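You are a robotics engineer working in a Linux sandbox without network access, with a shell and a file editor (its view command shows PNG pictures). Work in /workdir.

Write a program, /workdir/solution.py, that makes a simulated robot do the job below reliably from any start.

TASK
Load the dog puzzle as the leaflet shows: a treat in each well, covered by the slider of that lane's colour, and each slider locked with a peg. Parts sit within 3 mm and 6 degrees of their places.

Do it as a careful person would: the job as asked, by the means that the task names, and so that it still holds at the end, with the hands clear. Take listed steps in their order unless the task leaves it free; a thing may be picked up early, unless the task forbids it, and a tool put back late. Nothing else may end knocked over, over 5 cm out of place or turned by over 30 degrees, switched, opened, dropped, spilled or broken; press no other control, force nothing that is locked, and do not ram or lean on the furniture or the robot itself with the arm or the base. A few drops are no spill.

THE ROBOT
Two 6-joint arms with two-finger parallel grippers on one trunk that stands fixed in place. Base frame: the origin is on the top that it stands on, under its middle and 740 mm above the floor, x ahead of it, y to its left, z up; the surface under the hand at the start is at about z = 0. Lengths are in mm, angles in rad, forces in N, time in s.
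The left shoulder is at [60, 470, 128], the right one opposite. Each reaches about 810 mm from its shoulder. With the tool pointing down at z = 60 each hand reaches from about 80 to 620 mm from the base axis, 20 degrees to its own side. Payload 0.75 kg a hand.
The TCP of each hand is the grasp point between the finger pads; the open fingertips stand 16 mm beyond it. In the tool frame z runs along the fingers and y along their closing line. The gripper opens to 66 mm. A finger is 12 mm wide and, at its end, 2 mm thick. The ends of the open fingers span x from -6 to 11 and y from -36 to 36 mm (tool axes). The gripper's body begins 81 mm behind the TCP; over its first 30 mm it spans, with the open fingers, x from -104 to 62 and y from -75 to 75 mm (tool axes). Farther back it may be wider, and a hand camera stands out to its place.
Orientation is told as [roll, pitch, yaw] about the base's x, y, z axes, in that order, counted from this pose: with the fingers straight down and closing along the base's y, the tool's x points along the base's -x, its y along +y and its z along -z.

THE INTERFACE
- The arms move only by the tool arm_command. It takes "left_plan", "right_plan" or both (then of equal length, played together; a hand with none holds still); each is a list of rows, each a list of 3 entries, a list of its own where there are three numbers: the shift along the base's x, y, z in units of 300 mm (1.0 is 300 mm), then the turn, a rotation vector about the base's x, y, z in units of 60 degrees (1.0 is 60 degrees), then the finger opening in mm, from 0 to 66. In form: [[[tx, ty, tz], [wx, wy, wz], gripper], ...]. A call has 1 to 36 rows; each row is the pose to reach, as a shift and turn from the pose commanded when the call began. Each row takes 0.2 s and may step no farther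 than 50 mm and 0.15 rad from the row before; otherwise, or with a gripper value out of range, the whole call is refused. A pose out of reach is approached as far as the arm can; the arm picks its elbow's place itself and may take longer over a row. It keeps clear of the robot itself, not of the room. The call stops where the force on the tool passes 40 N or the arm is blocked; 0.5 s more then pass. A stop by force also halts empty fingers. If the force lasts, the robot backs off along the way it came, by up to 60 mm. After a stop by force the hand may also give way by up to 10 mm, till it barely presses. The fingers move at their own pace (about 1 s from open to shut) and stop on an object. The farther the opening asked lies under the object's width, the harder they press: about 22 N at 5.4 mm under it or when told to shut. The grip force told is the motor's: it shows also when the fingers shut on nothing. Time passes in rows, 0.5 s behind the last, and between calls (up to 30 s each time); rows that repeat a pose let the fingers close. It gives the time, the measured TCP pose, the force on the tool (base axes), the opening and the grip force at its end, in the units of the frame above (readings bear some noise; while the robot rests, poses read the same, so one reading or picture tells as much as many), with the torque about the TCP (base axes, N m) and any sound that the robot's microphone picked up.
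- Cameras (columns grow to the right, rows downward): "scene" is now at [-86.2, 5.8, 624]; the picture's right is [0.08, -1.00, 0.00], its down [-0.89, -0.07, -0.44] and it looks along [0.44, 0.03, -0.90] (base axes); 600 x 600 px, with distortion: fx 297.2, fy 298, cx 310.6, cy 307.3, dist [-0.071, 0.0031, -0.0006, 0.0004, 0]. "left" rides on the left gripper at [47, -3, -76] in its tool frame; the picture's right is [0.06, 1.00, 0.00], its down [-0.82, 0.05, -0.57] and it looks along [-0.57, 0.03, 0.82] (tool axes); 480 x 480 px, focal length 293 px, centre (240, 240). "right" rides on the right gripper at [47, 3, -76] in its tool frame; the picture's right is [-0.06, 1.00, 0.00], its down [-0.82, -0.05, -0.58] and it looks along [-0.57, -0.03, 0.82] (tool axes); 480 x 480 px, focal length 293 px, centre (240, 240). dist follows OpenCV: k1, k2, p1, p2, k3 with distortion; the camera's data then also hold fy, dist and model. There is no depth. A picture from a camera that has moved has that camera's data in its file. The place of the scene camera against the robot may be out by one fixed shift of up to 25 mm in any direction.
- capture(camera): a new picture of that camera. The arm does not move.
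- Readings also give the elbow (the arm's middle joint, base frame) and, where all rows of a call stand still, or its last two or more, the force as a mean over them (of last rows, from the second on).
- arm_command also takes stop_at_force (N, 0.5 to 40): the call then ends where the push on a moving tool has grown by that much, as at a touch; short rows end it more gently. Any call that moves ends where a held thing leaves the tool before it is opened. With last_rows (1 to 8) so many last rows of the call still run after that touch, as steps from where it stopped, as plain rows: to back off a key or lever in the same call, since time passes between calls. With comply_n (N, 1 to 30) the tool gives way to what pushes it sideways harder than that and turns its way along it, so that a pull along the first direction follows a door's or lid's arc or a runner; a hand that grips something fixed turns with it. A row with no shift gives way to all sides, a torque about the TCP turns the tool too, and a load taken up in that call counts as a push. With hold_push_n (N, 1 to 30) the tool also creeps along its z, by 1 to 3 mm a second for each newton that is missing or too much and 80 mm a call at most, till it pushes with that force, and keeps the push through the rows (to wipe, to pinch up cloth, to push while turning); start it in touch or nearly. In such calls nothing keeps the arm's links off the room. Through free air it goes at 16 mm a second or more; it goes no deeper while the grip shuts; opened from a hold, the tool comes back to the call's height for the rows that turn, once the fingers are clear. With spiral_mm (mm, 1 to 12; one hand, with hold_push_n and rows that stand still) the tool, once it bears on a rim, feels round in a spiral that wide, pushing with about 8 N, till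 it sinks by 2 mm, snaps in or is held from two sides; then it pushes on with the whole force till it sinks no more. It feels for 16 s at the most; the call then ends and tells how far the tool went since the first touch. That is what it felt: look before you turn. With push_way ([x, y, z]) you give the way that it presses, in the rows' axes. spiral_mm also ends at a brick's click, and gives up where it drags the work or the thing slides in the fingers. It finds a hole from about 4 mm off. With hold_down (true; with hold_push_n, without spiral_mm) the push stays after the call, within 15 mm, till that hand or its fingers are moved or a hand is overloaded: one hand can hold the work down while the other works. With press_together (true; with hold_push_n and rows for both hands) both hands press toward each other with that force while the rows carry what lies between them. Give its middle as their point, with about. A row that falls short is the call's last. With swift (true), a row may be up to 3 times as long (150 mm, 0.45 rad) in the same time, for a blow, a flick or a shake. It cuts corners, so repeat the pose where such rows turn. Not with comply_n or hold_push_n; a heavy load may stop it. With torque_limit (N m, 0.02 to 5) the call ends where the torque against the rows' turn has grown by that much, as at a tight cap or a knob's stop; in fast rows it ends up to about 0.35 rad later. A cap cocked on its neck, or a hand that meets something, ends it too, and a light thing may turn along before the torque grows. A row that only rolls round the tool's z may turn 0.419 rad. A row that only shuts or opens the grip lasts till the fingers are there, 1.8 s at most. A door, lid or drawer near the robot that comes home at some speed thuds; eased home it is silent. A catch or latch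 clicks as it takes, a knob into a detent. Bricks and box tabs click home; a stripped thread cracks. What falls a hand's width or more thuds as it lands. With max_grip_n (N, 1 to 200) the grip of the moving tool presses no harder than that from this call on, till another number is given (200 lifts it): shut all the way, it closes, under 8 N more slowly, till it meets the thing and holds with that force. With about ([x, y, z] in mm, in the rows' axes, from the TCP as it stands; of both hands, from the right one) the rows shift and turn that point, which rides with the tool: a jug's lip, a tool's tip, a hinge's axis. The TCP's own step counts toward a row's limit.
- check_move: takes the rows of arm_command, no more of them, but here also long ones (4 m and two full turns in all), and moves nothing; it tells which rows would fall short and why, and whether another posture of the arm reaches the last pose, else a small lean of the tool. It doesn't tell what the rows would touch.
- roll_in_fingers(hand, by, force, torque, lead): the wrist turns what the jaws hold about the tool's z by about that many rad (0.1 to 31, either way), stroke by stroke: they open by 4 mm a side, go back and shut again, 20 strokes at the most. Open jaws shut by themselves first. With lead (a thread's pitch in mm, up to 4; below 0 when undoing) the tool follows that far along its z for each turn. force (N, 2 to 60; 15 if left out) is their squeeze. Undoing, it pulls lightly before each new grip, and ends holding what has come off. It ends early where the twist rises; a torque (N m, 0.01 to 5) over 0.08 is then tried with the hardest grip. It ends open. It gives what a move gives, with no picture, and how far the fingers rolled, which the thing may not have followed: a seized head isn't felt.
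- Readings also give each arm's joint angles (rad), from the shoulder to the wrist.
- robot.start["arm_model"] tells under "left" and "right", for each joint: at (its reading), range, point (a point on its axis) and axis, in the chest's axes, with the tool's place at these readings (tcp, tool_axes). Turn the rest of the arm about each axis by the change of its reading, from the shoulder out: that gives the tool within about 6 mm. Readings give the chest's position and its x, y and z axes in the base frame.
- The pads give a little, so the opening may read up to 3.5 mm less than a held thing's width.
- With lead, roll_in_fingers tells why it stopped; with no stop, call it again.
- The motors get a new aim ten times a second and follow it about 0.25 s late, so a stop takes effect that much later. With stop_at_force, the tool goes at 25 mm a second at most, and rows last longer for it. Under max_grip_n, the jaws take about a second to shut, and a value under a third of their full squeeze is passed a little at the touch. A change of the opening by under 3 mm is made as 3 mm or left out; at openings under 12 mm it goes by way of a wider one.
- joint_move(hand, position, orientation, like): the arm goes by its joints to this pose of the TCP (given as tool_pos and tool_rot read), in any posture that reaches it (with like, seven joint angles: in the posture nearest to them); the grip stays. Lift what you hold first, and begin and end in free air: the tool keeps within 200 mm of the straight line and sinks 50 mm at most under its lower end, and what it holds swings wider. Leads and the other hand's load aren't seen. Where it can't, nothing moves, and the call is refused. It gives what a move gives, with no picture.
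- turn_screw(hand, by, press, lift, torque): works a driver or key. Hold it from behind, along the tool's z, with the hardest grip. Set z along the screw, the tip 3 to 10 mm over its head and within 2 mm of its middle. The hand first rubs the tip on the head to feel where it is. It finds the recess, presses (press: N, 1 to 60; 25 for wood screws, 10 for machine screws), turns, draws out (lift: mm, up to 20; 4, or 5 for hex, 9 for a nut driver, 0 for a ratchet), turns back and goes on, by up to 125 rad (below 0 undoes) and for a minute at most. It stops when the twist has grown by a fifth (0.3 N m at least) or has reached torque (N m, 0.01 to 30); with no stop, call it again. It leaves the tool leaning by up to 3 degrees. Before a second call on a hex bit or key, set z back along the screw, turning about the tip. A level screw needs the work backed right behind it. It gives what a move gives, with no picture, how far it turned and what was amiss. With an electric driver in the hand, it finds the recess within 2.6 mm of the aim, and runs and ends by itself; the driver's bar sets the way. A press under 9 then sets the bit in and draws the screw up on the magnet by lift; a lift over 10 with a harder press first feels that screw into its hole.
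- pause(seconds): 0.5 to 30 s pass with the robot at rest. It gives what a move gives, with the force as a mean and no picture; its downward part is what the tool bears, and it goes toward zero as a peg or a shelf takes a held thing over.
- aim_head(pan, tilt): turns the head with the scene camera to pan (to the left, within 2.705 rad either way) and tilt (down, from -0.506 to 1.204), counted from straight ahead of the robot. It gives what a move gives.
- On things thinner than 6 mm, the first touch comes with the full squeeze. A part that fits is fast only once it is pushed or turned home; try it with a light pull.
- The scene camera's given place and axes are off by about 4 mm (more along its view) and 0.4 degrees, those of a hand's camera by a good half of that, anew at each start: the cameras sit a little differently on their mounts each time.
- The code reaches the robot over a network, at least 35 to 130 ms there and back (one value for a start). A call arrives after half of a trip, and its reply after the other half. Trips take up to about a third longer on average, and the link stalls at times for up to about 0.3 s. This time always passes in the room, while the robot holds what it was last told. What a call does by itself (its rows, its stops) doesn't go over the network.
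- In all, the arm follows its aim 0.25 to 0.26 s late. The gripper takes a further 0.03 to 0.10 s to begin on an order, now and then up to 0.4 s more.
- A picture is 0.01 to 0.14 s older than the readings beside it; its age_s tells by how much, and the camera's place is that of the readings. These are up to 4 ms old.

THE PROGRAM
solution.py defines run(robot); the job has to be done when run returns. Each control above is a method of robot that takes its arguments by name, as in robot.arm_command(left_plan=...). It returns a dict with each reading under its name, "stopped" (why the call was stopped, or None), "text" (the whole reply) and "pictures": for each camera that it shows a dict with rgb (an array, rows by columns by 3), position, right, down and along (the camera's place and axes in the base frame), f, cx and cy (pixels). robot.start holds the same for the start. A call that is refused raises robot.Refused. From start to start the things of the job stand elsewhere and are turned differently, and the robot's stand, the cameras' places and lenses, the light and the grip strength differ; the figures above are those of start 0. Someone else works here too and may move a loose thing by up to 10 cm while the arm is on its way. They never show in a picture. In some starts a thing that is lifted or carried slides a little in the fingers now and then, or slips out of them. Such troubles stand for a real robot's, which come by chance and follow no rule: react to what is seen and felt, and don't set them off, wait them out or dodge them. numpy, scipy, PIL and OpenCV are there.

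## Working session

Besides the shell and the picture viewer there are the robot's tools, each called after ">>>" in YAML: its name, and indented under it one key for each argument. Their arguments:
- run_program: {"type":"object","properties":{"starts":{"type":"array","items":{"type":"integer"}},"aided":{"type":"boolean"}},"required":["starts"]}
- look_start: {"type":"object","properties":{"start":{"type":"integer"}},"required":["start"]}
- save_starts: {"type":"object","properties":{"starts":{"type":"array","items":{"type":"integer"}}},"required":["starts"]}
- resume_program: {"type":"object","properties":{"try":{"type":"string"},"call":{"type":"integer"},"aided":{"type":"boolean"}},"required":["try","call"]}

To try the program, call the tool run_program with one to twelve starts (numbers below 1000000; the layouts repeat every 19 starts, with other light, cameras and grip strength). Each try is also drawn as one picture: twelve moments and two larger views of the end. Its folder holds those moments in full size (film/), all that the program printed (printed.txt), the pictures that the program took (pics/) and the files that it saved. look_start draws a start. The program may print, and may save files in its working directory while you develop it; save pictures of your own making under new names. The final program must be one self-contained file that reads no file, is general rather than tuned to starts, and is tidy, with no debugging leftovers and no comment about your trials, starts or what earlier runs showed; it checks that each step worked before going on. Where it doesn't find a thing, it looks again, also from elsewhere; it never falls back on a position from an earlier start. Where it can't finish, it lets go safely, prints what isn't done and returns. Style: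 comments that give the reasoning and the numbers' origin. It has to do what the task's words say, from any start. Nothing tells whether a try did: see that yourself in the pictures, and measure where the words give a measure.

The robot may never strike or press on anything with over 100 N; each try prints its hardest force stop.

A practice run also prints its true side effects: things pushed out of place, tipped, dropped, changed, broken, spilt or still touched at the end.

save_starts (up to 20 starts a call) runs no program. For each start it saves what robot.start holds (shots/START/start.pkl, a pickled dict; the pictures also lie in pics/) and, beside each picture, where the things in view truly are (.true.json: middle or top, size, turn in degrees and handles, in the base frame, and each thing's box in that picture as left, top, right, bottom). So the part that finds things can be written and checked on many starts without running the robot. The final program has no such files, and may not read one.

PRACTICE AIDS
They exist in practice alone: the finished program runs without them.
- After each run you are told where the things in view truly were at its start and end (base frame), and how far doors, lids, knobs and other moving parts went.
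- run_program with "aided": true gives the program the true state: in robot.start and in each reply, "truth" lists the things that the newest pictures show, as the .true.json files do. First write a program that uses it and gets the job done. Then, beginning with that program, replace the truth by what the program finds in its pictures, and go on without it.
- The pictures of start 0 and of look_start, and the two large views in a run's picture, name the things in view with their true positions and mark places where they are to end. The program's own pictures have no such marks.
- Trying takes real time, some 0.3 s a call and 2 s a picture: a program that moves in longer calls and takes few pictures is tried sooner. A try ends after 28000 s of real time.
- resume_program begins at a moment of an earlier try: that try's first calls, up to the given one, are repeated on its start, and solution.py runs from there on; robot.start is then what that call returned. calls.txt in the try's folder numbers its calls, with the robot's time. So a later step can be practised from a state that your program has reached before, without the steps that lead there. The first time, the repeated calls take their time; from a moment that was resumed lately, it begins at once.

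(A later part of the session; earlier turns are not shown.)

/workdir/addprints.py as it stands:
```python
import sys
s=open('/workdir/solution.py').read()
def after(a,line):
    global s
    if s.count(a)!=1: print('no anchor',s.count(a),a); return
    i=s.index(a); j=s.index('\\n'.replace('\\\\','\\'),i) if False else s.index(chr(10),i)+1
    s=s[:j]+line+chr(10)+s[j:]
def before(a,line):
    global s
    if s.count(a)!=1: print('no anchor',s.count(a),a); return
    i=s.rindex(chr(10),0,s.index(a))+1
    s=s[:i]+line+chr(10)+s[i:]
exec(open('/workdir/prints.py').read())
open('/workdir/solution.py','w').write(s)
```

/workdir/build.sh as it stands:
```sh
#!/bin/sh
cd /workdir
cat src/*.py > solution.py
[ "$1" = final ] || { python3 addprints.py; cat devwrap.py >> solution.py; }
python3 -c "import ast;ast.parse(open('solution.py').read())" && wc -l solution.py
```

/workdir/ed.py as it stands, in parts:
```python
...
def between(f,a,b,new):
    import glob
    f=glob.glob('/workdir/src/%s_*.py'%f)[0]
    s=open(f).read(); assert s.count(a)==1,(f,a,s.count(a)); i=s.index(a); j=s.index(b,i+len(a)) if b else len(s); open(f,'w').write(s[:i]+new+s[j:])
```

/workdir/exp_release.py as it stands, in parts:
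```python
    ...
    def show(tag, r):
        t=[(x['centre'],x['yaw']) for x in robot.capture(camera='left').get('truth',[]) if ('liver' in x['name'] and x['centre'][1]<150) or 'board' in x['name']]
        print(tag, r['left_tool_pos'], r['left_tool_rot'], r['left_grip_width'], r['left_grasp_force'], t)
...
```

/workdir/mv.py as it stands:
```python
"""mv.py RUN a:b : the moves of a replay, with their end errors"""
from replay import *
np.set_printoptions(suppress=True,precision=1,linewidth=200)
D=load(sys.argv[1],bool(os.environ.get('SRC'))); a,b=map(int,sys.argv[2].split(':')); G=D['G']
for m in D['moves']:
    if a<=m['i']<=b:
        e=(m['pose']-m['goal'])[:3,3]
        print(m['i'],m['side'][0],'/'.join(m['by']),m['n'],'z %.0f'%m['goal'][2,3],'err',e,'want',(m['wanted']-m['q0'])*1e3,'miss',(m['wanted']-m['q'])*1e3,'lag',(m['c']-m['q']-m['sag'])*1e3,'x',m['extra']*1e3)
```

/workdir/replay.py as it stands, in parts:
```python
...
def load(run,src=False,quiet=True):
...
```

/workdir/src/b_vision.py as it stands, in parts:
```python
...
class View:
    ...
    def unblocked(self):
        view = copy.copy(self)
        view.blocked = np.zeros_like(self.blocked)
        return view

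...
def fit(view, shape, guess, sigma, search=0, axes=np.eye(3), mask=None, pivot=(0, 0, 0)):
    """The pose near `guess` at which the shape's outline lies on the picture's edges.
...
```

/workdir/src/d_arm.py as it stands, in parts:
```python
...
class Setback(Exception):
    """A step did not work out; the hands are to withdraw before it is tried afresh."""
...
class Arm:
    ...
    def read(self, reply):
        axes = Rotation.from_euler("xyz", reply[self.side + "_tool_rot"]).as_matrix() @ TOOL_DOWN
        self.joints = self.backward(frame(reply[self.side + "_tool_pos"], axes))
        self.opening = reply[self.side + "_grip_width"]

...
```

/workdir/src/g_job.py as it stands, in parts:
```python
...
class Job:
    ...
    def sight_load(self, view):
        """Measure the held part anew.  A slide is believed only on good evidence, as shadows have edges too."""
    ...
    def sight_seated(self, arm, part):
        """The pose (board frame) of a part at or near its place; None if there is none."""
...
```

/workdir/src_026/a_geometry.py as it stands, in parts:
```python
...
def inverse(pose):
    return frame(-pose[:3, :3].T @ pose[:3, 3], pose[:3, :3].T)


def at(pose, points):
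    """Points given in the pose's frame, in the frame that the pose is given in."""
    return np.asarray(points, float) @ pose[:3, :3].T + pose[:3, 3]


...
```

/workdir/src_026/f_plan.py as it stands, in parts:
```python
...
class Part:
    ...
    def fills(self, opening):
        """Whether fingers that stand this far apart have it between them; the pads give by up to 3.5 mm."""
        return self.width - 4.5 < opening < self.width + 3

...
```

```bash
cd /workdir; python3 mv.py 028_start523003/ 90:131 | cut -c1-220; CROP=70 python3 replay.py 028_start523003/ 96:130 sight_load,sight_seated
```

```text
92 l settle/pick 1 z 28 err [0.3 0.5 1.1] want [ -4.4  -4.4   0.5   4.1  -3.2 -10.6] miss [-2.   3.8  0.7 -0.5 -2.7  4.9] lag [-5.1 -2.7  5.   4.3 -4.1 -2.5] x [-1.1  6.  -2.7  2.3  2.6 -4.9]
94 l pick/work_on 6 z 65 err [-0.2 -0.4  2.8] want [ -0.  -92.1 -58.6  -0.2 150.7   0.4] miss [ 2.2  9.5  2.2 -0.5 -6.7 -0.1] lag [-0.9  3.  -7.4  1.4 -0.2 -2.5] x [-1.1  6.  -2.7  2.3  2.6 -4.9]
97 l travel/aim 3 z 120 err [-0.3  0.5  2.3] want [   0.   -93.2 -111.4   -0.4  204.6    0.8] miss [-2.4  7.2  2.   1.6 -5.7 -2.4] lag [-2.3  0.7 -7.6  1.4  0.9 -4.8] x [-1.1  6.  -2.7  2.3  2.6 -4.9]
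98 l travel/aim 9 z 120 err [-3.5  0.5 -2.1] want [-735.4  669.6 -802.4   -2.1  147.3  -95.3] miss [  6.5   3.9 -13.2   0.5   8.5  10.5] lag [  3.3  22.3 -23.    0.3  15.1   8.1] x [-1.1  6.  -2.7  2.3  2.6 -4.9]
99 l settle/travel 1 z 100 err [-1.2 -1.4  0.2] want [  6.5  21.8  28.1   0.5 -50.8  10.5] miss [ 3.8 -2.   3.7 -0.2 -1.   8.3] lag [ 4.7 16.5  8.1  2.4 -2.4  5.9] x [-1.1  6.  -2.7  2.3  2.6 -4.9]
102 l settle/aim 4 z 58 err [-1.2 -1.7  1.1] want [ -46.7  -36.2  223.9  162.2 -342.8 -130.1] miss [ 4.4 -3.2  9.5 -0.1 -9.6  7.5] lag [  1.3  -9.6  13.8   4.7 -11.    0.1] x [-1.1  6.  -2.7  2.3  2.6 -4.9]
103 l settle/aim 1 z 58 err [-1.2 -1.6  1.1] want [ 4.4 -3.2  9.5 -0.1 -9.6  7.5] miss [ 4.7 -0.9  5.4 -2.2 -3.8  7.1] lag [ 7.3 -8.6 13.5  1.7 -9.1  7.7] x [ 0.6  4.8  1.1  2.3 -1.3 -1.9]
104 l settle/aim 1 z 58 err [-1.2 -1.3  1.1] want [ 4.7 -0.9  5.4 -2.2 -3.8  7.1] miss [3.3 2.1 0.3 0.2 2.5 3.6] lag [ 7.8 -6.  10.6 -0.9 -4.2  7. ] x [ 2.5  4.4  3.2  1.4 -2.8  1. ]
105 l settle/aim 1 z 58 err [-1.6 -0.8 -0.1] want [3.3 2.1 0.3 0.2 2.5 3.6] miss [ 3.8  1.4 -2.9  0.   5.2 -2.4] lag [ 9.6 19.1  7.5  0.3  7.4  2.5] x [ 3.8  5.2  3.4  1.4 -1.8  2.4]
106 l settle/aim 1 z 58 err [-1.7 -0.1 -0.3] want [ 3.8  1.4 -2.9  0.   5.2 -2.4] miss [ 1.9 -0.1 -0.4  4.9 -1.8 -1.2] lag [ 9.2 18.2 -5.2  5.4  2.5 -2.3] x [5.3 5.8 2.2 1.5 0.3 1.4]
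107 l settle/aim 1 z 58 err [ 0.2 -0.1  0.2] want [ 1.9 -0.1 -0.4  4.9 -1.8 -1.2] miss [ 0.2 -0.9  2.2 -1.2 -2.5  3.4] lag [ 8.3 15.2 -2.7  4.7 -7.   1.9] x [ 6.1  5.8  2.1  3.4 -0.4  0.9]
110 l settle/lower 2 z 54 err [ 4.1 -1.5  3.8] want [ 26.4  42.6 -65.3 -97.2  97.6  86.3] miss [-4.4  3.8  6.7 -7.1  2.5 -0.2] lag [ 3.7 22.2  1.9 -6.2  6.1  3.2] x [ 6.1  5.8  2.1  3.4 -0.4  0.9]
111 l settle/lower 1 z 54 err [-0.1  0.9 -0.2] want [-4.4  3.8  6.7 -7.1  2.5 -0.2] miss [ 0.2  3.  -6.  -2.2  4.4 -2.3] lag [ 2.6 22.8  5.8 -4.2  9.  -0.1] x [4.3 7.3 4.7 0.6 0.6 0.9]
112 l settle/lower 1 z 54 err [-0.7  1.  -0.5] want [ 0.2  3.  -6.  -2.2  4.4 -2.3] miss [ 0.2  1.4 -3.7  0.9 -0.4 -1.9] lag [ 3.7 22.3 -8.4 -1.9  6.  -4.5] x [ 4.4  8.5  2.4 -0.3  2.3 -0.1]
113 l settle/lower 1 z 54 err [-0.8 -0.2 -0.8] want [ 0.2  1.4 -3.7  0.9 -0.4 -1.9] miss [ 0.5 -1.3 -0.6  3.5  0.8 -0. ] lag [ 5.  20.3 -6.7  6.   3.9 -3.4] x [ 4.5  9.1  0.9  0.   2.2 -0.8]
114 l lower/place 3 z 48 err [-1.6  1.3 -3.2] want [  0.5   7.5   7.3   4.2 -15.9  -1.4] miss [ 0.7 -3.  -6.9  3.5  3.8 -0. ] lag [ 7.2 18.5  0.9  6.1  2.  -3.4] x [ 4.5  9.1  0.9  0.   2.2 -0.8]
115 l lower/place 2 z 42 err [-1.2  0.6 -1.1] want [  0.7   6.2   0.6   4.3 -12.8  -1.4] miss [ 0.6 -0.8 -2.6  3.9 -0.4 -3.1] lag [ 7.1 20.8  5.3  6.4 -2.2 -6.5] x [ 4.5  9.1  0.9  0.   2.2 -0.8]
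116 l lower/place 3 z 36 err [-1.8  0.2  1.7] want [  0.6   8.6   4.5   4.7 -16.9  -4.5] miss [ 2.7  4.1  0.1  2.4 -6.4  4. ] lag [ 9.2 25.6  8.   4.9 -8.3  0.7] x [ 4.5  9.1  0.9  0.   2.2 -0.8]
117 l settle/deliver 1 z 36 err [-1.9  0.2  1.7] want [ 2.7  4.1  0.1  2.4 -6.4  4. ] miss [ 2.9  4.2 -0.1  2.4 -6.4  4.2] lag [ 9.4 25.7  7.8  4.9 -8.2  5.9] x [ 4.5  9.1  0.9  0.   2.2 -0.8]
118 l settle/deliver 1 z 36 err [-1.9  0.2  1.7] want [ 2.9  4.2 -0.1  2.4 -6.4  4.2] miss [ 2.9  4.2 -0.1  2.4 -6.4  4.2] lag [ 10.6  27.4   6.7   5.9 -10.7   7.6] x [ 5.7 10.7  0.9  1.  -0.4  0.9]
119 l settle/deliver 1 z 36 err [-1.9  0.1  1.6] want [ 2.9  4.2 -0.1  2.4 -6.4  4.2] miss [ 2.2  4.4 -0.8  4.4 -4.6  2.5] lag [ 11.1  29.3   4.8   8.8 -11.6   7.5] x [ 6.8 12.4  0.8  1.9 -2.9  2.5]
120 l settle/deliver 1 z 36 err [-1.7 -0.2  1.5] want [ 2.2  4.4 -0.8  4.4 -4.6  2.5] miss [ 3.2  5.  -2.4  1.3 -0.5  7.1] lag [12.9 31.6 -8.9  7.4 -9.2 13.1] x [ 7.7 14.2  0.5  3.7 -4.8  3.5]
121 l settle/deliver 1 z 36 err [-1.5 -0.7  1.3] want [ 3.2  5.  -2.4  1.3 -0.5  7.1] miss [ 3.   3.7 -1.2  1.8  0.8 -5.4] lag [14.  32.4 -8.7  8.5 -8.2  3.4] x [ 9.  16.2 -0.5  4.2 -5.   6.4]
122 l settle/deliver 1 z 36 err [-1.5 -0.7  1.3] want [ 3.   3.7 -1.2  1.8  0.8 -5.4] miss [ 3.3  3.5 -0.8  1.1  0.1 -7.8] lag [15.5 33.6 -8.7  8.6 -2.  -6.1] x [10.2 17.6 -1.   4.9 -4.6  4.2]
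123 l settle/deliver 1 z 36 err [-1.5 -0.7  1.3] want [ 3.3  3.5 -0.8  1.1  0.1 -7.8] miss [ 3.6  3.2 -0.3  0.3 -0.6 -9. ] lag [ 17.1  34.7  -8.6   8.2  -2.  -10.4] x [11.5 19.  -1.3  5.4 -4.6  1.1]
124 l settle/deliver 1 z 36 err [-1.5 -0.7  1.3] want [ 3.6  3.2 -0.3  0.3 -0.6 -9. ] miss [  3.1   2.3   1.3   1.8  -3.  -10.3] lag [ 18.   35.1  -7.1   9.8 -10.  -15.3] x [12.9 20.3 -1.4  5.5 -4.9 -2.5]
125 l settle/deliver 1 z 36 err [-1.5 -0.7  1.3] want [  3.1   2.3   1.3   1.8  -3.  -10.3] miss [ 3.6  3.2 -0.2  0.1 -0.7 -6.8] lag [ 19.8  36.7   5.9   8.8 -10.8 -16. ] x [14.2 21.1 -0.9  6.2 -6.1 -6.6]
126 l settle/deliver 1 z 36 err [-1.5 -0.7  1.3] want [ 3.6  3.2 -0.2  0.1 -0.7 -6.8] miss [ 3.6  3.2 -0.2  0.1 -0.7 -6.8] lag [ 21.3  36.7   2.2   8.9 -11.1 -18.7] x [15.6 21.1 -1.   6.3 -6.3 -9.4]
128 l rise/deliver 5 z 83 err [ 2.1  2.8 -2.9] want [  0.  -64.9 -66.2  -5.4 130.8  10.7] miss [-8.1 -2.  -6.7  3.6  2.6 -1.3] lag [ -1.6  -5.5 -12.9   1.2   8.8   0.4] x [ 4.5  9.1  0.9  0.   2.2 -0.8]
131 l park/survey 3 z 170 err [ 1.4 -0.1 -2.3] want [   0.   -74.  -196.3   -5.7  269.8   17.7] miss [-3.2 -7.4  3.2  1.1 -2.   6. ] lag [  0.4 -10.8  -2.9  -1.4   4.2   7.6] x [ 4.5  9.1  0.9  0.   2.2 -0.8]
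```

View /workdir/v/m.png

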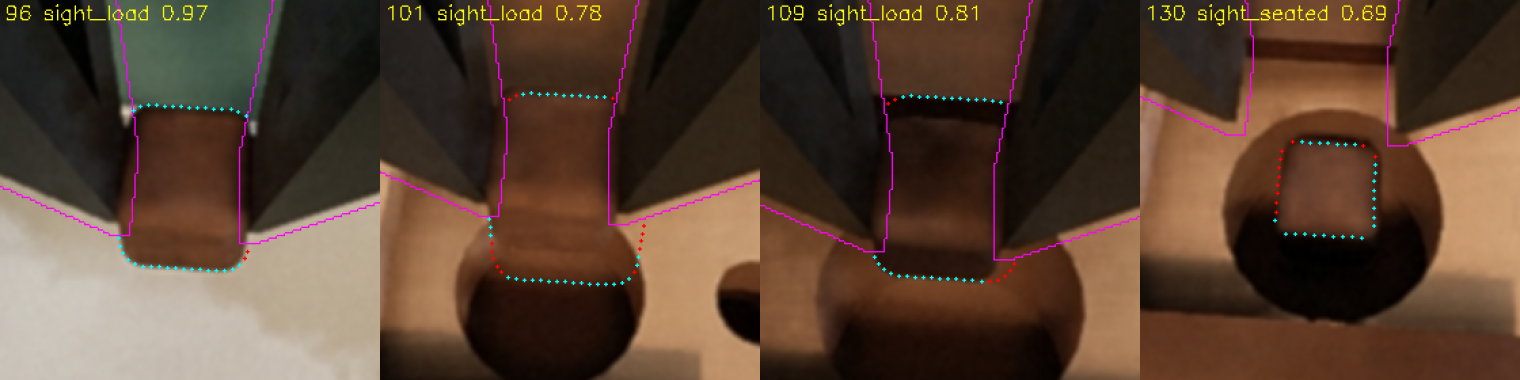

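```bash
cd /workdir; ls runs | sed 's/_.*//' | sort | uniq -c | tr '\n' ' '; echo; for d in runs/02[0-8]_*; do [ -f $d/trace.txt ] && f=$d/trace.txt || f=$d/printed.txt; grep -E "held (treat|peg|slider) [0-9.]+ (1.00|4.00)" $f | sed "s|^|${d#runs/} |"; done | cut -c1-130 | head -120
```

```text
      1 002       1 003       1 004       1 005       4 006       1 007       1 008       2 009       8 010       9 011      10 012      12 013       1 014       2 015       2 016       3 017       6 018       6 019      12 020       7 021       1 022       1 023       1 024       1 025      12 026       4 027      12 028       1 029 
021_start30013 460    held peg 1.00 1.00 [ 0.36  0.48 -0.51] [-2.8  -0.23  0.  ]
027_start412010 215    held treat 0.88 1.00 [-1.8  -3.1   2.04] [ 0.   2.1 -0. ]
027_start412010 220    held treat 0.91 1.00 [ 0.28 -0.55  2.29] [-0.  -3.4 -0. ]
027_start412010 308    held treat 0.65 1.00 [ 0.98 -2.8   3.35] [ 0.   -6.54 -0.  ]
027_start412010 308    held treat 0.98 4.00 [-2.24 -3.55  8.06] [ 0.    4.04 -0.  ]
027_start412010 389    held treat 0.58 1.00 [-1.65 -2.36  1.54] [ 0.    2.42 -0.  ]
027_start412010 389    held treat 0.87 4.00 [-2.62 -3.62  2.53] [-0.    6.96 -0.  ]
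027_start412010 765    held peg 0.70 1.00 [-1.38 -1.16 -0.36] [ 2.57 -0.59 -0.  ]
027_start412010 765    held peg 0.98 4.00 [-0.49 -3.08 -1.63] [ 0.71 -1.09 -0.  ]
027_start412010 816    held peg 0.82 1.00 [-1.57 -1.22 -0.48] [ 2.65 -0.99 -0.  ]
027_start412010 860    held peg 0.64 1.00 [-0.93 -1.14 -0.39] [ 2.6   0.19 -0.  ]
027_start412010 860    held peg 0.94 4.00 [-3.62 -3.1  -2.06] [ 0.73  3.18 -0.  ]
027_start412010 912    held peg 0.70 1.00 [-1.49 -1.15 -0.33] [ 2.9  -0.78  0.  ]
027_start412010 912    held peg 0.95 4.00 [-0.14 -2.85 -2.27] [ 1.28 -1.5   0.  ]
027_start412010 970    held peg 0.65 1.00 [-0.69 -1.1  -0.36] [ 2.43  0.33 -0.  ]
027_start412010 970    held peg 0.98 4.00 [-0.98 -3.4  -1.82] [ 0.19  1.   -0.  ]
028_start523003 101    held treat 0.54 1.00 [ 3.85 -0.25 -1.8 ] [ 0.    6.11 -0.  ]
028_start523003 101    held treat 0.78 4.00 [ 5.28 -1.82 -8.36] [ 0.   11.95 -0.  ]
028_start523003 109    held treat 0.75 1.00 [-4.24  0.12 -0.22] [-0.   -1.25  0.  ]
028_start523003 109    held treat 0.81 4.00 [-3.49  0.92 -0.91] [ 0.  -6.2 -0. ]
028_start523009 346    held peg 0.89 1.00 [ 0.84 -0.32 -0.6 ] [ 0.89  0.16 -0.  ]
```

```bash
cd /workdir; for k in treat slider peg; do echo $k; cat runs/02[0-8]_*/trace.txt 2>/dev/null | grep -E "held $k [0-9.]+ 0.30" | awk '{print int($4*10)/10}' | sort | uniq -c | tr '\n' ';'; echo; done; cat prints.py | head -60; cat devwrap.py; cat faults.py | head -60
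```

```text
treat
      1 0.2;      2 0.4;      2 0.5;      8 0.6;      9 0.7;     32 0.8;    111 0.9;    145 1;
slider
      8 0.6;     38 0.7;    105 0.8;    130 0.9;     61 1;
peg
      4 0;      1 0.1;      1 0.2;      1 0.5;      2 0.6;      5 0.7;     21 0.8;     79 0.9;    208 1;

before("            if misfit > 0.8:","            print(' calibration', arm.side, 'misfit %.2f' % misfit, np.degrees(arm.zero_errors), arm.mount[:3, 3])")
before("            if share > least:","            seen = inverse(arm.pose) @ pose; print('   held', part.kind, '%.2f %.2f' % (share, freedom), at(seen, part.grip_point) - at(load.held, part.grip_point), np.degrees(rot_vector(seen[:3, :3] @ load.held[:3, :3].T)))")
after("        if best is None:","            print('   check', part.kind, 'in the', part.lane, 'lane: none')")
before("        return inverse(self.sight_board(view, [(part, best)], 0)) @ best","        print('   check', part.kind, 'in the', part.lane, 'lane share %.2f' % margin, (inverse(board) @ best - part.stations[-1])[:3, 3], np.degrees(rot_vector((inverse(board) @ best)[:3, :3])))")
after("                    pose, share = self.sight_part(arm.look(), part, guess, 26, spins)","                    print('   close', part.kind, 'share %.2f' % share, guess[:3, 3], pose[:3, 3])")
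before("            if arm.pose[2, 3] - goal[2, 3] > 4.5:","            print('   lower', self.load.part.kind, 'short %.1f' % (arm.pose[2, 3] - goal[2, 3]), 'tip', at(inverse(seat) @ arm.pose, held[:3, 3]))")
before("        self.pick(part, source, plan)","        print(' ' + part.name, plan.arm.side, 'cost %.1f' % plan.cost, source[:3, 3], 'rest', None if rest is None else rest[:3, 3])")

# ===== development wrapper (not part of the final program) =====
_run, _fit, _follow = run, fit, Arm.follow
_LOG = []
class _Recorder:
    def __init__(s, robot):
        s._r, s.start, s.Refused = robot, robot.start, robot.Refused
        _LOG.append(('start', {}, robot.start))
    def __getattr__(s, name):
        def call(**kw):
            try:
                reply = getattr(s._r, name)(**kw)
            except s.Refused as e:
                _LOG.append((name, kw, ('refused', str(e)))); raise
            _LOG.append((name, kw, reply))
            return reply
        return call
def run(robot):
    import pickle, traceback, builtins
    trace = open('trace.txt', 'w')
    def _print(*a):
        builtins.print(len(_LOG) - 1, *a, file=trace)
        if not str(a[0]).startswith(' '): builtins.print(len(_LOG) - 1, *a)
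    _run.__globals__['print'] = _print
    np.set_printoptions(suppress=True, precision=2, linewidth=170)
    try:
        _run(_Recorder(robot))
    except Exception:
        traceback.print_exc()
    trace.close()
    pickle.dump(_LOG, open('log.pkl', 'wb'))

# ===== fault injection (development only) =====
_aim, _slide, _spot, _place, _sight_seated = Job.aim, Job.slide_home, Job.spot, Job.place, Job.sight_seated
_todo = {}
def _faults(job):
    if not _todo:
        k = int(abs(job.robot.start['left_tool_pos'][0]) * 10) % len(FAULTS)
        for kind, L in FAULTS[k].items(): _todo[kind] = list(L)
        print('FAULTS', k, FAULTS[k])
    return _todo
def _next(job, kind, *names):
    L = _faults(job).get(kind, [])
    n = sum(p.kind == kind for p in job.loaded)
    if n < len(L) and L[n] in names:
        name, L[n] = L[n], None
        print('FAULT', kind, name)
        return name
def _drop(job, pose, z):
    load = job.load; arm = load.arm
    arm.travel(raised(pose, z - pose[2, 3]) @ inverse(load.held), TRAVEL_Z + load.held[2, 3])
    arm.grip(load.part.width + 14); arm.rise(50); arm.grip(0, load.part.force)
    raise Setback('(injected) the thing left the tool')
def aim(job, station):
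    load = job.load
    f = _next(job, load.part.kind, 'table', 'board', 'home', 'back', 'high')
    seat = job.board @ station
    if f == 'back':
        _aim(job, station); raise Setback('(injected) put it back')
    if f in ('table', 'high'):
        c = [p for p in job._bare if np.hypot(*p) > 200 and load.arm.reaches(raised(frame((*p, 0), load.source[:3, :3]), 120) @ inverse(load.held))]
        p = min(c, key=lambda p: np.linalg.norm(p - (load.source[:2, 3] + seat[:2, 3]) / 2))
        _drop(job, frame((*p, 0), load.source[:3, :3]), 35 if f == 'table' else 90)
    if f == 'board':
        _drop(job, job.board @ frame((8, -45 - station[1, 3], 0)) @ station, 65)
    if f == 'home':
        _drop(job, seat, 55)
    return _aim(job, station)
def sight_seated(job, arm, part):
    pose = _sight_seated(job, arm, part)
    if part.kind == 'slider' and pose is not None:
        short = (part.stations[-1] - pose)[1, 3]
        if short > 55 and _next(job, 'slider', 'stop_early'): raise Setback('(injected) stop early')
        if 5 < short < 45 and _next(job, 'slider', 'stop_mid'): raise Setback('(injected) stop midway')
    return pose
def spot(job, part, view):
    if view.rgb.shape[0] == 600 and job.head_aim == HEAD_AIMS[0]:
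        job._bare = bare_places(view, 60)
    L = _faults(job).get(part.kind, []); n = sum(p.kind == part.kind for p in job.loaded)
    if n < len(L) and L[n] == 'head' and job.head_aim == HEAD_AIMS[0]: return []
    if n < len(L) and L[n] == 'hands' and view.rgb.shape[0] == 600: return []
    return _spot(job, part, view)
Job.aim, Job.sight_seated, Job.spot = aim, sight_seated, spot
```

```bash
cd /workdir; cat > hs2.py <<'E'
import glob,re,numpy as np
def vec(s): return np.array(s.split(),float)
rows=[]
for d in sorted(glob.glob('runs/02[0178]_*')):
    try: L=open(d+'/trace.txt').read().splitlines()
    except: L=open(d+'/printed.txt').read().splitlines()
    cur=[]
    for l in L:
        if re.search(r'treat for the \w+ lane (left|right)',l): cur=[]
        m=re.search(r'(\d+) +held treat ([\d.]+) ([\d.]+) \[(.*?)\] \[(.*?)\]',l)
        if m: cur.append((int(m[1]),float(m[2]),float(m[3]),vec(m[4]),vec(m[5])))
        m=re.search(r'(\d+) +check treat in the (\w+) lane share ([\d.-]+) \[(.*?)\] \[(.*?)\]',l)
        if m and cur: rows.append((d[5:],m[1],cur,vec(m[4]),vec(m[5]))); cur=[]
print(len(rows))
out=[]
for d,i,cur,e,a in rows:
    acc=[c for c in cur if c[1]>(0.6 if c[2]<0.5 else 0.75)]
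    later=[c for c in acc if c[0]>cur[0][0]]
    dx=sum(c[3] for c in later) if later else np.zeros(3)
    out.append((d,i,min(c[1] for c in cur),cur[0][1],dx,e,a[2]))
D=np.array([o[4] for o in out]); E=np.array([o[5] for o in out])
ok=np.array(['412010' not in o[0] and not(o[0].endswith('523003') and o[1]=='130') for o in out])
print('drift rms',D[ok].std(0),'max',np.abs(D[ok]).max(0)); print('err rms',np.hypot(*E[ok,:2].T).mean(),np.percentile(np.hypot(*E[ok,:2].T),[50,90,99]))
for o in sorted(out,key=lambda o:o[2])[:22]: print(o[0],o[1],'minshare %.2f first %.2f'%(o[2],o[3]),o[4].round(1),o[5].round(1),round(o[6]))
print()
for o in sorted(out,key=lambda o:-np.hypot(*o[5][:2]))[:10]: print(o[0],o[1],'minshare %.2f first %.2f'%(o[2],o[3]),o[4].round(1),o[5].round(1),round(o[6]))
E
python3 hs2.py; grep -h -E "held (treat)" runs/01[0-9]_*/printed.txt runs/01[0-9]_*/trace.txt 2>/dev/null | head -5
```

```text
102
drift rms [0.37468258 0.02583262 0.24834914] max [1.77 0.09 1.02]
err rms 0.8594211643900854 [0.74431176 1.55907284 2.51201323]
027_start412010 335 minshare 0.23 first 0.23 [-0.  -0.1  0.1] [-0.3  0.5 -0.2] -4
028_start523003 130 minshare 0.46 first 0.97 [ 1.8 -0.9 -9.3] [ 5.8  1.2 -0. ] 0
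027_start412010 245 minshare 0.47 first 0.57 [ 0.4 -0.6  2.7] [ 0.8  0.  -0.1] 3
027_start412010 471 minshare 0.58 first 0.60 [ 0.1  0.1 -0.3] [-0.  -1.1 -0.2] 2
021_start30010 118 minshare 0.62 first 1.00 [0.  0.  0.2] [ 0.6  1.  -0.2] 4
028_start523009 127 minshare 0.62 first 1.00 [0.6 0.  0. ] [ 0.1 -0.  -0.1] 0
020_start20002 88 minshare 0.63 first 1.00 [ 0.1 -0.   0.2] [-1.2  1.7  0.2] 1
028_start523002 165 minshare 0.64 first 1.00 [-0.2 -0.  -0. ] [ 0.3 -1.5 -0.1] -1
020_start20004 133 minshare 0.68 first 1.00 [ 0.  -0.  -0.1] [0.5 1.1 0.3] -1
028_start412004 165 minshare 0.68 first 1.00 [0.4 0.  0. ] [ 0.2 -0.5 -0.3] 0
028_start523002 83 minshare 0.69 first 0.92 [0.  0.  0.1] [ 0.2  0.1 -0.1] 0
021_start30010 158 minshare 0.73 first 1.00 [ 0.1 -0.   0.5] [ 0.7  0.3 -0.2] 7
020_start20011 171 minshare 0.74 first 1.00 [ 0.1  0.  -0.4] [ 0.1 -0.9  0.4] 2
020_start20012 164 minshare 0.74 first 1.00 [ 0.1 -0.  -0.3] [-0.1  0.  -0.3] 0
020_start20011 130 minshare 0.76 first 1.00 [ 0.2 -0.  -0.4] [ 1.  -0.8  0. ] 2
028_start523003 173 minshare 0.76 first 0.97 [ 0.1 -0.   0. ] [ 0.3 -0.3 -0.2] -2
021_start30010 80 minshare 0.78 first 1.00 [ 0.  -0.   0.3] [-0.1  0.2 -0. ] 5
028_start523007 170 minshare 0.79 first 0.90 [ 0.8 -0.   1. ] [-0.4 -0.6 -0.1] 3
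021_start30012 87 minshare 0.80 first 0.80 [ 0.  -0.   0.1] [-0.   0.4  0. ] 2
020_start20010 128 minshare 0.81 first 1.00 [1.  0.  0.4] [-0.5  0.2  0.3] 1
028_start523003 78 minshare 0.81 first 1.00 [ 0.1  0.  -0.1] [-0.2 -0.  -0.1] 3
020_start20007 142 minshare 0.82 first 1.00 [-0.   0.  -0.1] [-0.3 -0.4  0.1] 2

028_start523003 130 minshare 0.46 first 0.97 [ 1.8 -0.9 -9.3] [ 5.8  1.2 -0. ] 0
028_start523004 181 minshare 0.92 first 0.97 [-0.1  0.  -0. ] [ 0.6 -2.9 -0.2] 3
021_start30007 124 minshare 0.97 first 1.00 [ 0.9 -0.   0.5] [-1.6 -1.9 -0. ] 5
028_start523006 163 minshare 0.97 first 0.97 [ 0.1 -0.  -0.2] [-2.2  0.1 -0. ] -1
028_start412004 124 minshare 0.86 first 1.00 [-1.8  0.  -0.2] [-2.1 -0.6 -0.2] 0
020_start20002 88 minshare 0.63 first 1.00 [ 0.1 -0.   0.2] [-1.2  1.7  0.2] 1
028_start523002 123 minshare 0.89 first 1.00 [ 0.8 -0.   0.8] [ 0.7 -1.9 -0.1] -1
021_start30009 120 minshare 1.00 first 1.00 [-0.1 -0.  -0.4] [-0.5 -1.8  0.3] 0
020_start20010 85 minshare 0.89 first 0.89 [ 0.1 -0.   0.1] [-1.   1.5  0.3] 1
027_start412003 183 minshare 0.97 first 1.00 [ 0.1 -0.  -0.1] [ 0.6  1.8 -0.2] 3
48    held treat 1.00 1.00 [-0.37  0.07  0.32] [-0.   -0.94  0.  ]
53    held treat 0.32 0.20 [-0.31  0.05 -0.06] [ 0.    0.57 -0.  ]
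55    held treat 0.50 0.52 [-0.38  0.08  0.05] [-0.   0.1  0. ]
86    held treat 1.00 1.00 [0.05 0.12 0.36] [-0.  -0.2  0. ]
93    held treat 0.59 0.57 [0.06 0.07 0.35] [-0.   -0.75  0.  ]
```

```bash
cd /workdir; python3 mv.py 028_start523004/ 160:183 | cut -c1-100; sed -n '/^1[5-8][0-9] /p' runs/028_start523004/trace.txt | cut -c1-140; printf 'def run(robot):\n    robot.capture(camera="scene")\n' > solution.py
```

```text
160 l settle/aim 1 z 66 err [-0.5 -0.8 -1.5] want [ 1.6 -8.9  8.8  1.8 -2.   2.3] miss [ 1.5 -6.5  7
163 l settle/lower 1 z 64 err [ 0.4 -1.2 -3.1] want [  0.7 -16.2  33.9  -0.5 -25.7   0. ] miss [  0.
164 l settle/lower 1 z 64 err [-0.3  0.1 -1.9] want [  0.7 -11.   10.6  -0.7  -1.2  -0. ] miss [ -0.
165 l lower/place 3 z 58 err [-0.3  0.   0.6] want [-0.4  3.5  6.6  2.1 -9.5 -0.2] miss [-0.8  3.1 -
166 l lower/place 4 z 52 err [-0.8  1.  -1.6] want [ -0.8   5.   12.2   3.3 -15.9  -0.7] miss [ -0.7
167 l lower/place 3 z 46 err [-0.7  0.7  0.3] want [ -0.7   6.3   2.6   3.1 -11.7   0.2] miss [ -1. 
168 l settle/deliver 1 z 46 err [0.2 0.5 2. ] want [ -1.    7.3 -13.2   4.3   6.8  -0.3] miss [-0.2 
169 l settle/deliver 1 z 46 err [-0.1 -0.8  1.7] want [-0.2  6.3 -5.2 -1.5  1.6  0.2] miss [0.6 1.9 
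170 l settle/deliver 1 z 46 err [-1.   2.3 -1.7] want [0.6 1.9 2.2 1.  0.  0.7] miss [-1.2  1.3 -8.2
171 l settle/deliver 1 z 46 err [ 0.9 -0.   0.2] want [-1.2  1.3 -8.2  1.9 -4.  -1.2] miss [-1.5 -0.
172 l settle/deliver 1 z 46 err [-0.1  1.6 -3.8] want [-1.5 -0.1  0.7  0.5  1.6 -1.3] miss [ -1.5   
173 l settle/deliver 2 z 46 err [-1.   0.4 -1.2] want [ -1.5   0.4 -13.4   0.4   7.9  -1.5] miss [ 1
174 l settle/deliver 1 z 46 err [-1.4  0.1 -0.8] want [ 1.5  1.5 -7.  -1.   2.8  1.8] miss [ 1.1 -0.
175 l settle/deliver 1 z 46 err [ 0.8 -1.3 -2.1] want [ 1.1 -0.  -2.7  2.8 -1.1  0.9] miss [ 0.7 -0.
176 l settle/deliver 1 z 46 err [-0.9  0.6 -2.5] want [ 0.7 -0.4 -6.3 -2.  14.7  1.2] miss [ 0.2  0.
177 l settle/deliver 1 z 46 err [-0.8  2.4 -1. ] want [ 0.2  0.6 -9.6  1.8  5.5  2.2] miss [-0.   0.
179 l rise/deliver 5 z 92 err [-1.   1.6 -1.5] want [   0.    -0.4 -152.7    0.   153.1    0.1] miss
182 l park/survey 3 z 170 err [1.6 1.7 0.3] want [   0.  -137.1   -3.8    0.     1.3    0. ] miss [-
152    held treat 0.97 0.30 [-0.57 -0.01  0.16] [ 0.   -0.53 -0.  ]
158    held treat 0.97 0.30 [-0.04  0.    0.  ] [-0.    0.25 -0.  ]
162    held treat 0.92 0.30 [-0.05 -0.   -0.02] [-0.    0.35  0.  ]
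165    lower treat short 0.6 tip [-0.13 -0.34 12.44]
166    lower treat short -1.6 tip [-1.24 -0.62  4.38]
167    lower treat short 0.3 tip [-0.81 -0.62  0.25]
181    check treat in the red lane share 0.45 [ 0.55 -2.9  -0.16] [ 0.01 -0.    3.3 ]
181 The treat for the red lane seems 3.0 mm and 3 degrees off its place (shadows in the well blur this); the fingers cannot reach it down th
188    close slider share 0.95 [ 153. -306.    0.] [ 157.56 -307.35    0.59]
188  slider for the blue lane right cost 0.1 [ 157.56 -307.35    0.59] rest None
```

>>> resume_program:
  try: "028_start523004"
  call: 184

```text
start 523004: the program ran to its end; ended at 243 s after 1 calls; force stops 0; side effects: none; picture: runs/030_start523004/film.png
truly, at the start (base frame, mm): dog puzzle board middle [273.0, -3.0, 24.0], turned -164.0 degrees; liver treat middle [196.0, 348.0, 13.0], turned -114.0 degrees; red slider middle [466.0, -384.0, 17.0], turned 84.0 degrees; bone peg middle [403.0, 346.0, 41.0], turned 0.0 degrees; liver treat middle [186.0, 289.0, 13.0], turned -94.0 degrees; yellow slider middle [332.0, -166.0, 17.0], turned 168.0 degrees; bone peg middle [402.0, 281.0, 41.0], turned 0.0 degrees; liver treat middle [177.0, 230.0, 13.0], turned -74.0 degrees; blue slider middle [157.0, -308.0, 17.0], turned -28.0 degrees; bone peg middle [402.0, 216.0, 41.0], turned 0.0 degrees; leaflet middle [547.0, 7.0, 133.0], turned -92.0 degrees; peg block middle [402.0, 281.0, 11.0], turned -90.0 degrees; treat dish middle [186.0, 289.0, 5.0], turned -99.0 degrees
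truly, at the end (base frame, mm): dog puzzle board middle [273.0, -3.0, 24.0], turned -164.0 degrees; liver treat middle [357.0, -15.0, 21.0], turned -165.0 degrees; red slider middle [466.0, -384.0, 17.0], turned 84.0 degrees; bone peg middle [403.0, 346.0, 41.0], turned 0.0 degrees; liver treat middle [283.0, -38.0, 21.0], turned -74.0 degrees; yellow slider middle [332.0, -166.0, 17.0], turned 168.0 degrees; bone peg middle [402.0, 281.0, 41.0], turned 0.0 degrees; liver treat middle [209.0, -60.0, 21.0], turned -74.0 degrees; blue slider middle [157.0, -308.0, 17.0], turned -28.0 degrees; bone peg middle [402.0, 216.0, 41.0], turned 0.0 degrees; treat dish middle [186.0, 289.0, 5.0], turned -99.0 degrees; peg block middle [402.0, 281.0, 11.0], turned -90.0 degrees; potted coleus middle [651.0, -519.0, 136.0], turned -90.0 degrees
```

```bash
cd /workdir; ./build.sh final
```

```text
1506 solution.py
```

```bash
cd /workdir; cat mv.py; cat > dl.py <<'E'
import sys
from replay import *
run=sys.argv[1]
D=load(run+'/'); groups=[]
for m in D['moves']:
    if m['by']==['settle','deliver']:
        e=(m['pose']-m['goal'])[:3,3]
        if groups and m['i0']==groups[-1][-1][0]: groups[-1].append((m['i'],e))
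        else: groups.append([(m['i'],e)])
for g in groups: print(run,g[0][0],len(g),' '.join('%.1f/%.0f'%(np.hypot(*e[:2]),e[2]) for i,e in g))
E
ls runs | grep -E '^028' | OMP_NUM_THREADS=1 timeout 560 xargs -P2 -n1 python3 dl.py 2>&1 | sort
```

```text
"""mv.py RUN a:b : the moves of a replay, with their end errors"""
from replay import *
np.set_printoptions(suppress=True,precision=1,linewidth=200)
D=load(sys.argv[1],bool(os.environ.get('SRC'))); a,b=map(int,sys.argv[2].split(':')); G=D['G']
for m in D['moves']:
    if a<=m['i']<=b:
        e=(m['pose']-m['goal'])[:3,3]
        print(m['i'],m['side'][0],'/'.join(m['by']),m['n'],'z %.0f'%m['goal'][2,3],'err',e,'want',(m['wanted']-m['q0'])*1e3,'miss',(m['wanted']-m['q'])*1e3,'lag',(m['c']-m['q']-m['sag'])*1e3,'x',m['extra']*1e3)
028_start412004 119 2 0.8/0 0.2/-0
028_start412004 161 1 0.3/-1
028_start412004 76 4 1.4/0 0.7/0 1.2/-3 0.1/2
028_start412010 121 2 0.7/0 0.6/0
028_start412010 159 5 0.7/-0 1.0/1 0.8/0 0.8/-0 0.6/-0
028_start412010 81 2 0.5/2 0.1/0
028_start523001 124 2 1.4/2 0.6/0
028_start523001 164 2 0.6/2 0.4/1
028_start523001 78 1 0.3/-1
028_start523002 117 3 1.2/-0 0.8/0 0.6/0
028_start523002 159 3 1.1/-1 0.8/-0 0.5/1
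028_start523002 76 4 0.9/-0 1.1/-1 0.8/-0 0.5/-0
028_start523003 117 10 1.9/2 1.9/2 1.9/2 1.7/2 1.7/1 1.7/1 1.6/1 1.6/1 1.6/1 1.6/1
028_start523003 167 3 0.7/-0 1.0/0 0.2/-0
028_start523003 74 1 0.1/0
028_start523004 127 2 0.5/1 0.4/-0
028_start523004 168 10 0.5/2 0.8/2 2.5/-2 0.9/0 1.6/-4 1.1/-1 1.4/-1 1.5/-2 1.1/-3 2.5/-1
028_start523004 75 10 0.9/0 1.1/-4 0.6/2 0.6/-2 1.0/-0 1.5/1 1.4/1 2.1/2 2.0/-1 1.1/-0
028_start523005 120 6 1.2/-0 0.8/0 1.1/0 2.1/-2 2.0/-1 0.7/-1
028_start523005 169 1 0.4/0
028_start523005 82 1 0.4/1
028_start523006 116 5 2.4/-3 1.4/-0 0.8/-2 1.1/-2 0.7/-1
028_start523006 159 1 0.2/0
028_start523006 200 2 0.8/-0 0.3/-0
028_start523007 119 4 0.8/-1 1.5/2 0.8/0 0.2/-1
028_start523007 166 1 0.3/0
028_start523007 79 2 0.8/0 0.4/-0
028_start523008 117 5 1.2/1 1.0/0 1.1/-1 1.6/-1 0.8/0
028_start523008 161 3 1.0/0 1.3/0 0.2/0
028_start523008 76 2 1.3/-1 0.3/-0
028_start523009 121 3 0.5/2 1.1/-1 0.7/-0
028_start523009 165 1 0.3/1
028_start523009 77 1 0.1/2
028_start523010 125 5 0.9/-2 0.7/-1 1.5/1 0.7/-2 0.7/-0
028_start523010 171 1 0.5/0
028_start523010 76 6 0.9/0 0.9/4 1.5/1 1.4/-1 2.2/4 0.4/-3
```

```bash
cd /workdir; cat > dl2.py <<'E'
import sys
from replay import *
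run=sys.argv[1]
D=load(run+'/'); G=D['G']; inv=G['inverse']; at=G['at']
F=D['fits']; M=D['moves']
poses={}
def tool_at(i):
    return [m for m in M if m['i']<=i][-1]['pose']
cur=[]
done=set()
for k,f in enumerate(F):
    if f['by']=='sight_load' and f['shape'] is G['TREAT_ON_WOOD']:
        T=tool_at(f['i']); 
        if cur and f['i']-cur[-1][0]>25: cur=[]
        cur.append((f['i'],f['share'],at(inv(T)@f['pose'],(0,0,8.5)),at(inv(T)@f['guess'],(0,0,8.5))))
    if f['by']=='sight_seated' and type(f['shape'].shape).__name__=='TreatTop' and cur and f['i'] not in done:
        done.add(f['i'])
        S=[g for g in F if g['i']==f['i'] and g['by']=='sight_seated']
        best=max(zip(S,(0.38,.6,.6)),key=lambda a:a[0]['share']-a[1])[0]
        B=[g for g in F if g['i']==f['i'] and g['by']=='sight_board'][-1]['pose']
        e=at(inv(B),best['pose'][:3,3]); e[0]-=min((-78,0,78),key=lambda x:abs(x-e[0])); e[1]-=37.1; e[2]=0
        T=tool_at(f['i']); et=T[:3,:3].T@B[:3,:3]@e
        last=[m for m in M if m['i']<=f['i'] and m['by']==['settle','deliver']][-1]
        se=T[:3,:3].T@((last['pose']-last['goal'])[:3,3]*(1,1,0))
        print(run,f['i'],*['%.2f'%v for v in (cur[0][3][0],cur[0][2][0],cur[-1][2][0],cur[0][3][2],cur[0][2][2],cur[-1][2][2],et[0],et[1],se[0],se[1],min(c[1] for c in cur))]); cur=[]
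E
ls runs | grep -E '^02[018]' | OMP_NUM_THREADS=1 timeout 570 xargs -P2 -n1 python3 dl2.py 2>&1 | sort > dl2.txt; wc -l dl2.txt; python3 - <<'E'
import numpy as np
L=[l.split() for l in open('/workdir/dl2.txt') if l.startswith('02') and not l.startswith('028_start523003 130')]
A=np.array([l[2:] for l in L],float)
x0,xa,xc,z0,za,zc,ex,ey,sx,sy,sh=A.T
print('n',len(A),'ex',ex.mean(),ex.std(),'ey',ey.mean(),ey.std(),'sx',sx.std(),sy.std())
X=np.column_stack([np.ones(len(A)),xa-x0,xc-xa,sx]); c=np.linalg.lstsq(X,ex,rcond=None)[0]; r=ex-X@c
print(c, np.sqrt(np.diag(np.linalg.inv(X.T@X)))*r.std(), r.std(), X.std(0), X.mean(0))
for l,a in zip(L,A):
    if abs(a[2]-a[1])>0.7: print(l)
E
```

```text
93 dl2.txt
n 92 ex 0.35521739130434776 0.6623286952617317 ey -0.22652173913043483 0.6657023665511173 sx 0.4489345715440171 0.3283036971773852
[ 0.28775794 -0.2723411  -0.14918773  0.97606505] [0.07225094 0.19457341 0.10080143 0.12043988] 0.49728802327001087 [0.         0.27036441 0.53759604 0.44893457] [ 1.         -0.11358696  0.4976087   0.11347826]
['020_start20001', '120', '2.75', '2.77', '3.50', '14.89', '15.05', '14.90', '0.45', '0.24', '-0.03', '0.44', '0.97']
['020_start20002', '176', '2.23', '1.75', '2.46', '13.59', '13.55', '14.15', '0.72', '-0.64', '-0.38', '-0.38', '0.97']
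['020_start20004', '89', '4.14', '4.09', '6.38', '16.99', '17.19', '20.46', '0.85', '0.97', '1.09', '1.14', '0.86']
['020_start20006', '192', '2.65', '2.22', '3.50', '17.10', '17.12', '19.44', '0.05', '-0.23', '0.38', '-0.20', '0.83']
['020_start20007', '142', '4.02', '3.85', '4.92', '17.36', '17.42', '18.89', '0.37', '0.26', '0.45', '0.07', '0.82']
['020_start20008', '77', '1.89', '1.63', '2.34', '14.54', '14.63', '15.06', '0.20', '-1.39', '-0.18', '0.54', '1.00']
['020_start20011', '90', '2.16', '1.88', '3.03', '16.98', '17.19', '18.09', '1.41', '-0.69', '1.16', '0.39', '0.83']
['021_start30007', '124', '1.89', '2.20', '4.90', '16.00', '16.10', '19.26', '1.60', '-1.90', '0.08', '-0.03', '0.97']
['021_start30008', '85', '3.55', '3.53', '2.65', '17.77', '17.88', '17.49', '0.01', '-0.71', '-0.18', '-0.02', '0.91']
['021_start30010', '80', '3.39', '3.04', '3.79', '16.27', '16.43', '18.15', '0.14', '0.23', '0.24', '-0.18', '0.78']
['021_start30011', '125', '1.83', '1.38', '2.54', '14.56', '14.83', '14.30', '0.48', '0.11', '0.27', '0.30', '0.94']
['021_start30012', '171', '0.92', '1.11', '1.94', '11.66', '11.69', '13.40', '0.37', '-0.23', '0.12', '-0.29', '1.00']
['021_start30013', '127', '2.84', '2.40', '3.27', '16.95', '17.01', '17.46', '0.27', '0.39', '0.82', '0.60', '0.86']
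['021_start30013', '213', '3.71', '3.35', '4.14', '13.65', '13.77', '14.26', '-0.00', '0.28', '0.16', '0.07', '0.94']
['028_start412004', '124', '1.67', '1.77', '0.42', '14.32', '14.23', '14.68', '2.06', '-0.64', '-0.14', '-0.09', '0.86']
['028_start412004', '165', '1.53', '1.70', '2.55', '12.10', '12.18', '12.40', '-0.17', '-0.50', '0.21', '0.26', '0.68']
['028_start412010', '126', '2.29', '2.59', '3.38', '16.31', '16.28', '17.60', '1.04', '-0.43', '0.42', '-0.44', '0.86']
['028_start412010', '86', '1.78', '1.32', '2.10', '13.64', '13.51', '14.36', '-0.69', '0.12', '0.10', '0.05', '1.00']
['028_start523002', '123', '4.26', '3.73', '4.54', '18.05', '17.96', '19.12', '-0.70', '-1.92', '-0.56', '-0.32', '0.89']
['028_start523004', '132', '0.95', '0.69', '1.57', '13.72', '13.88', '15.16', '0.81', '-0.69', '0.33', '-0.12', '0.97']
['028_start523005', '173', '0.80', '0.97', '2.48', '13.16', '13.23', '13.71', '-0.05', '0.25', '0.32', '0.31', '0.93']
['028_start523007', '170', '4.88', '4.43', '5.37', '18.07', '18.02', '19.41', '-0.63', '-0.39', '-0.30', '-0.00', '0.79']
['028_start523008', '125', '1.37', '1.19', '2.10', '13.30', '13.32', '13.47', '-0.42', '0.62', '-0.55', '0.54', '0.94']
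['028_start523009', '127', '1.79', '2.00', '3.28', '14.54', '14.72', '16.61', '0.00', '-0.06', '0.69', '0.08', '0.62']
['028_start523009', '81', '2.75', '2.25', '3.09', '13.85', '13.95', '15.07', '0.99', '-0.37', '0.13', '0.03', '0.94']
['028_start523010', '133', '0.23', '0.03', '2.33', '11.54', '11.65', '14.28', '0.87', '0.24', '0.64', '0.32', '0.97']
```

```bash
cd /workdir; cat ed.py; rm -rf src_028; cp -r src src_028; python3 - <<'E'
from ed import *
between('g','    def sight_load(self, view):','    def sight_seated(','''    def sight_load(self, view, far=True):
        """Measure the held part anew; False if it does not show.  Unless `far`, only a small slide is looked for.

        A larger slide is believed only on good evidence, as shadows have edges too.
        """
        load, arm, part = self.load, self.load.arm, self.load.part
        if not part.fills(arm.opening):
            raise Setback(f"the {part.kind} is no longer between the fingers")
        view = view.unblocked() if isinstance(part, Peg) else view      # the fingers hide nothing of a peg
        for freedom, search, least in ((0.3, 0, 0.6), (1.0, 14, 0.75), (4.0, 30, 0.75))[:3 if far else 1]:
            pose, share = fit(view, part.held_shape, arm.pose @ load.held, freedom * np.array(part.slip), search,
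                              arm.pose[:3, :3], pivot=part.grip_point)
            if share > least:
                load.held = inverse(arm.pose) @ pose
                return True
        return False

''')
E
grep -n "def sight_load" -B3 -A24 src/g_job.py
```

```text
def sub(f,a,b):
    import glob
    f=glob.glob('/workdir/src/%s_*.py'%f)[0]
    s=open(f).read(); assert s.count(a)==1,(f,a,s.count(a)); open(f,'w').write(s.replace(a,b))
def between(f,a,b,new):
    import glob
    f=glob.glob('/workdir/src/%s_*.py'%f)[0]
    s=open(f).read(); assert s.count(a)==1,(f,a,s.count(a)); i=s.index(a); j=s.index(b,i+len(a)) if b else len(s); open(f,'w').write(s[:i]+new+s[j:])
142-        return max((fit(view, Seated(shape, self.board, sunk_to), guess @ spin, slack, search, pivot=part.grip_point)
143-                    for spin in turns(spins)), key=lambda found: found[1])
144-
145:    def sight_load(self, view, far=True):
146-        """Measure the held part anew; False if it does not show.  Unless `far`, only a small slide is looked for.
147-
148-        A larger slide is believed only on good evidence, as shadows have edges too.
149-        """
150-        load, arm, part = self.load, self.load.arm, self.load.part
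151-        if not part.fills(arm.opening):
152-            raise Setback(f"the {part.kind} is no longer between the fingers")
153-        view = view.unblocked() if isinstance(part, Peg) else view      # the fingers hide nothing of a peg
154-        for freedom, search, least in ((0.3, 0, 0.6), (1.0, 14, 0.75), (4.0, 30, 0.75))[:3 if far else 1]:
155-            pose, share = fit(view, part.held_shape, arm.pose @ load.held, freedom * np.array(part.slip), search,
156-                              arm.pose[:3, :3], pivot=part.grip_point)
157-            if share > least:
158-                load.held = inverse(arm.pose) @ pose
159-                return True
160-        return False
161-
162-    def sight_seated(self, arm, part):
163-        """The pose (board frame) of a part at or near its place; None if there is none."""
164-        view = arm.look()
165-        under_hand = upright(*at(arm.pose, part.pad)[:2], part.stations[-1][2, 3])
166-        board = self.sight_board(view, [(part, under_hand)], 12)
167-        best, margin = None, 0.0
168-        for stray, least in part.strays:
169-            pose, share = fit(view, Seated(part.seated_shape, board), board @ part.stations[-1] @ stray, part.play,
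```

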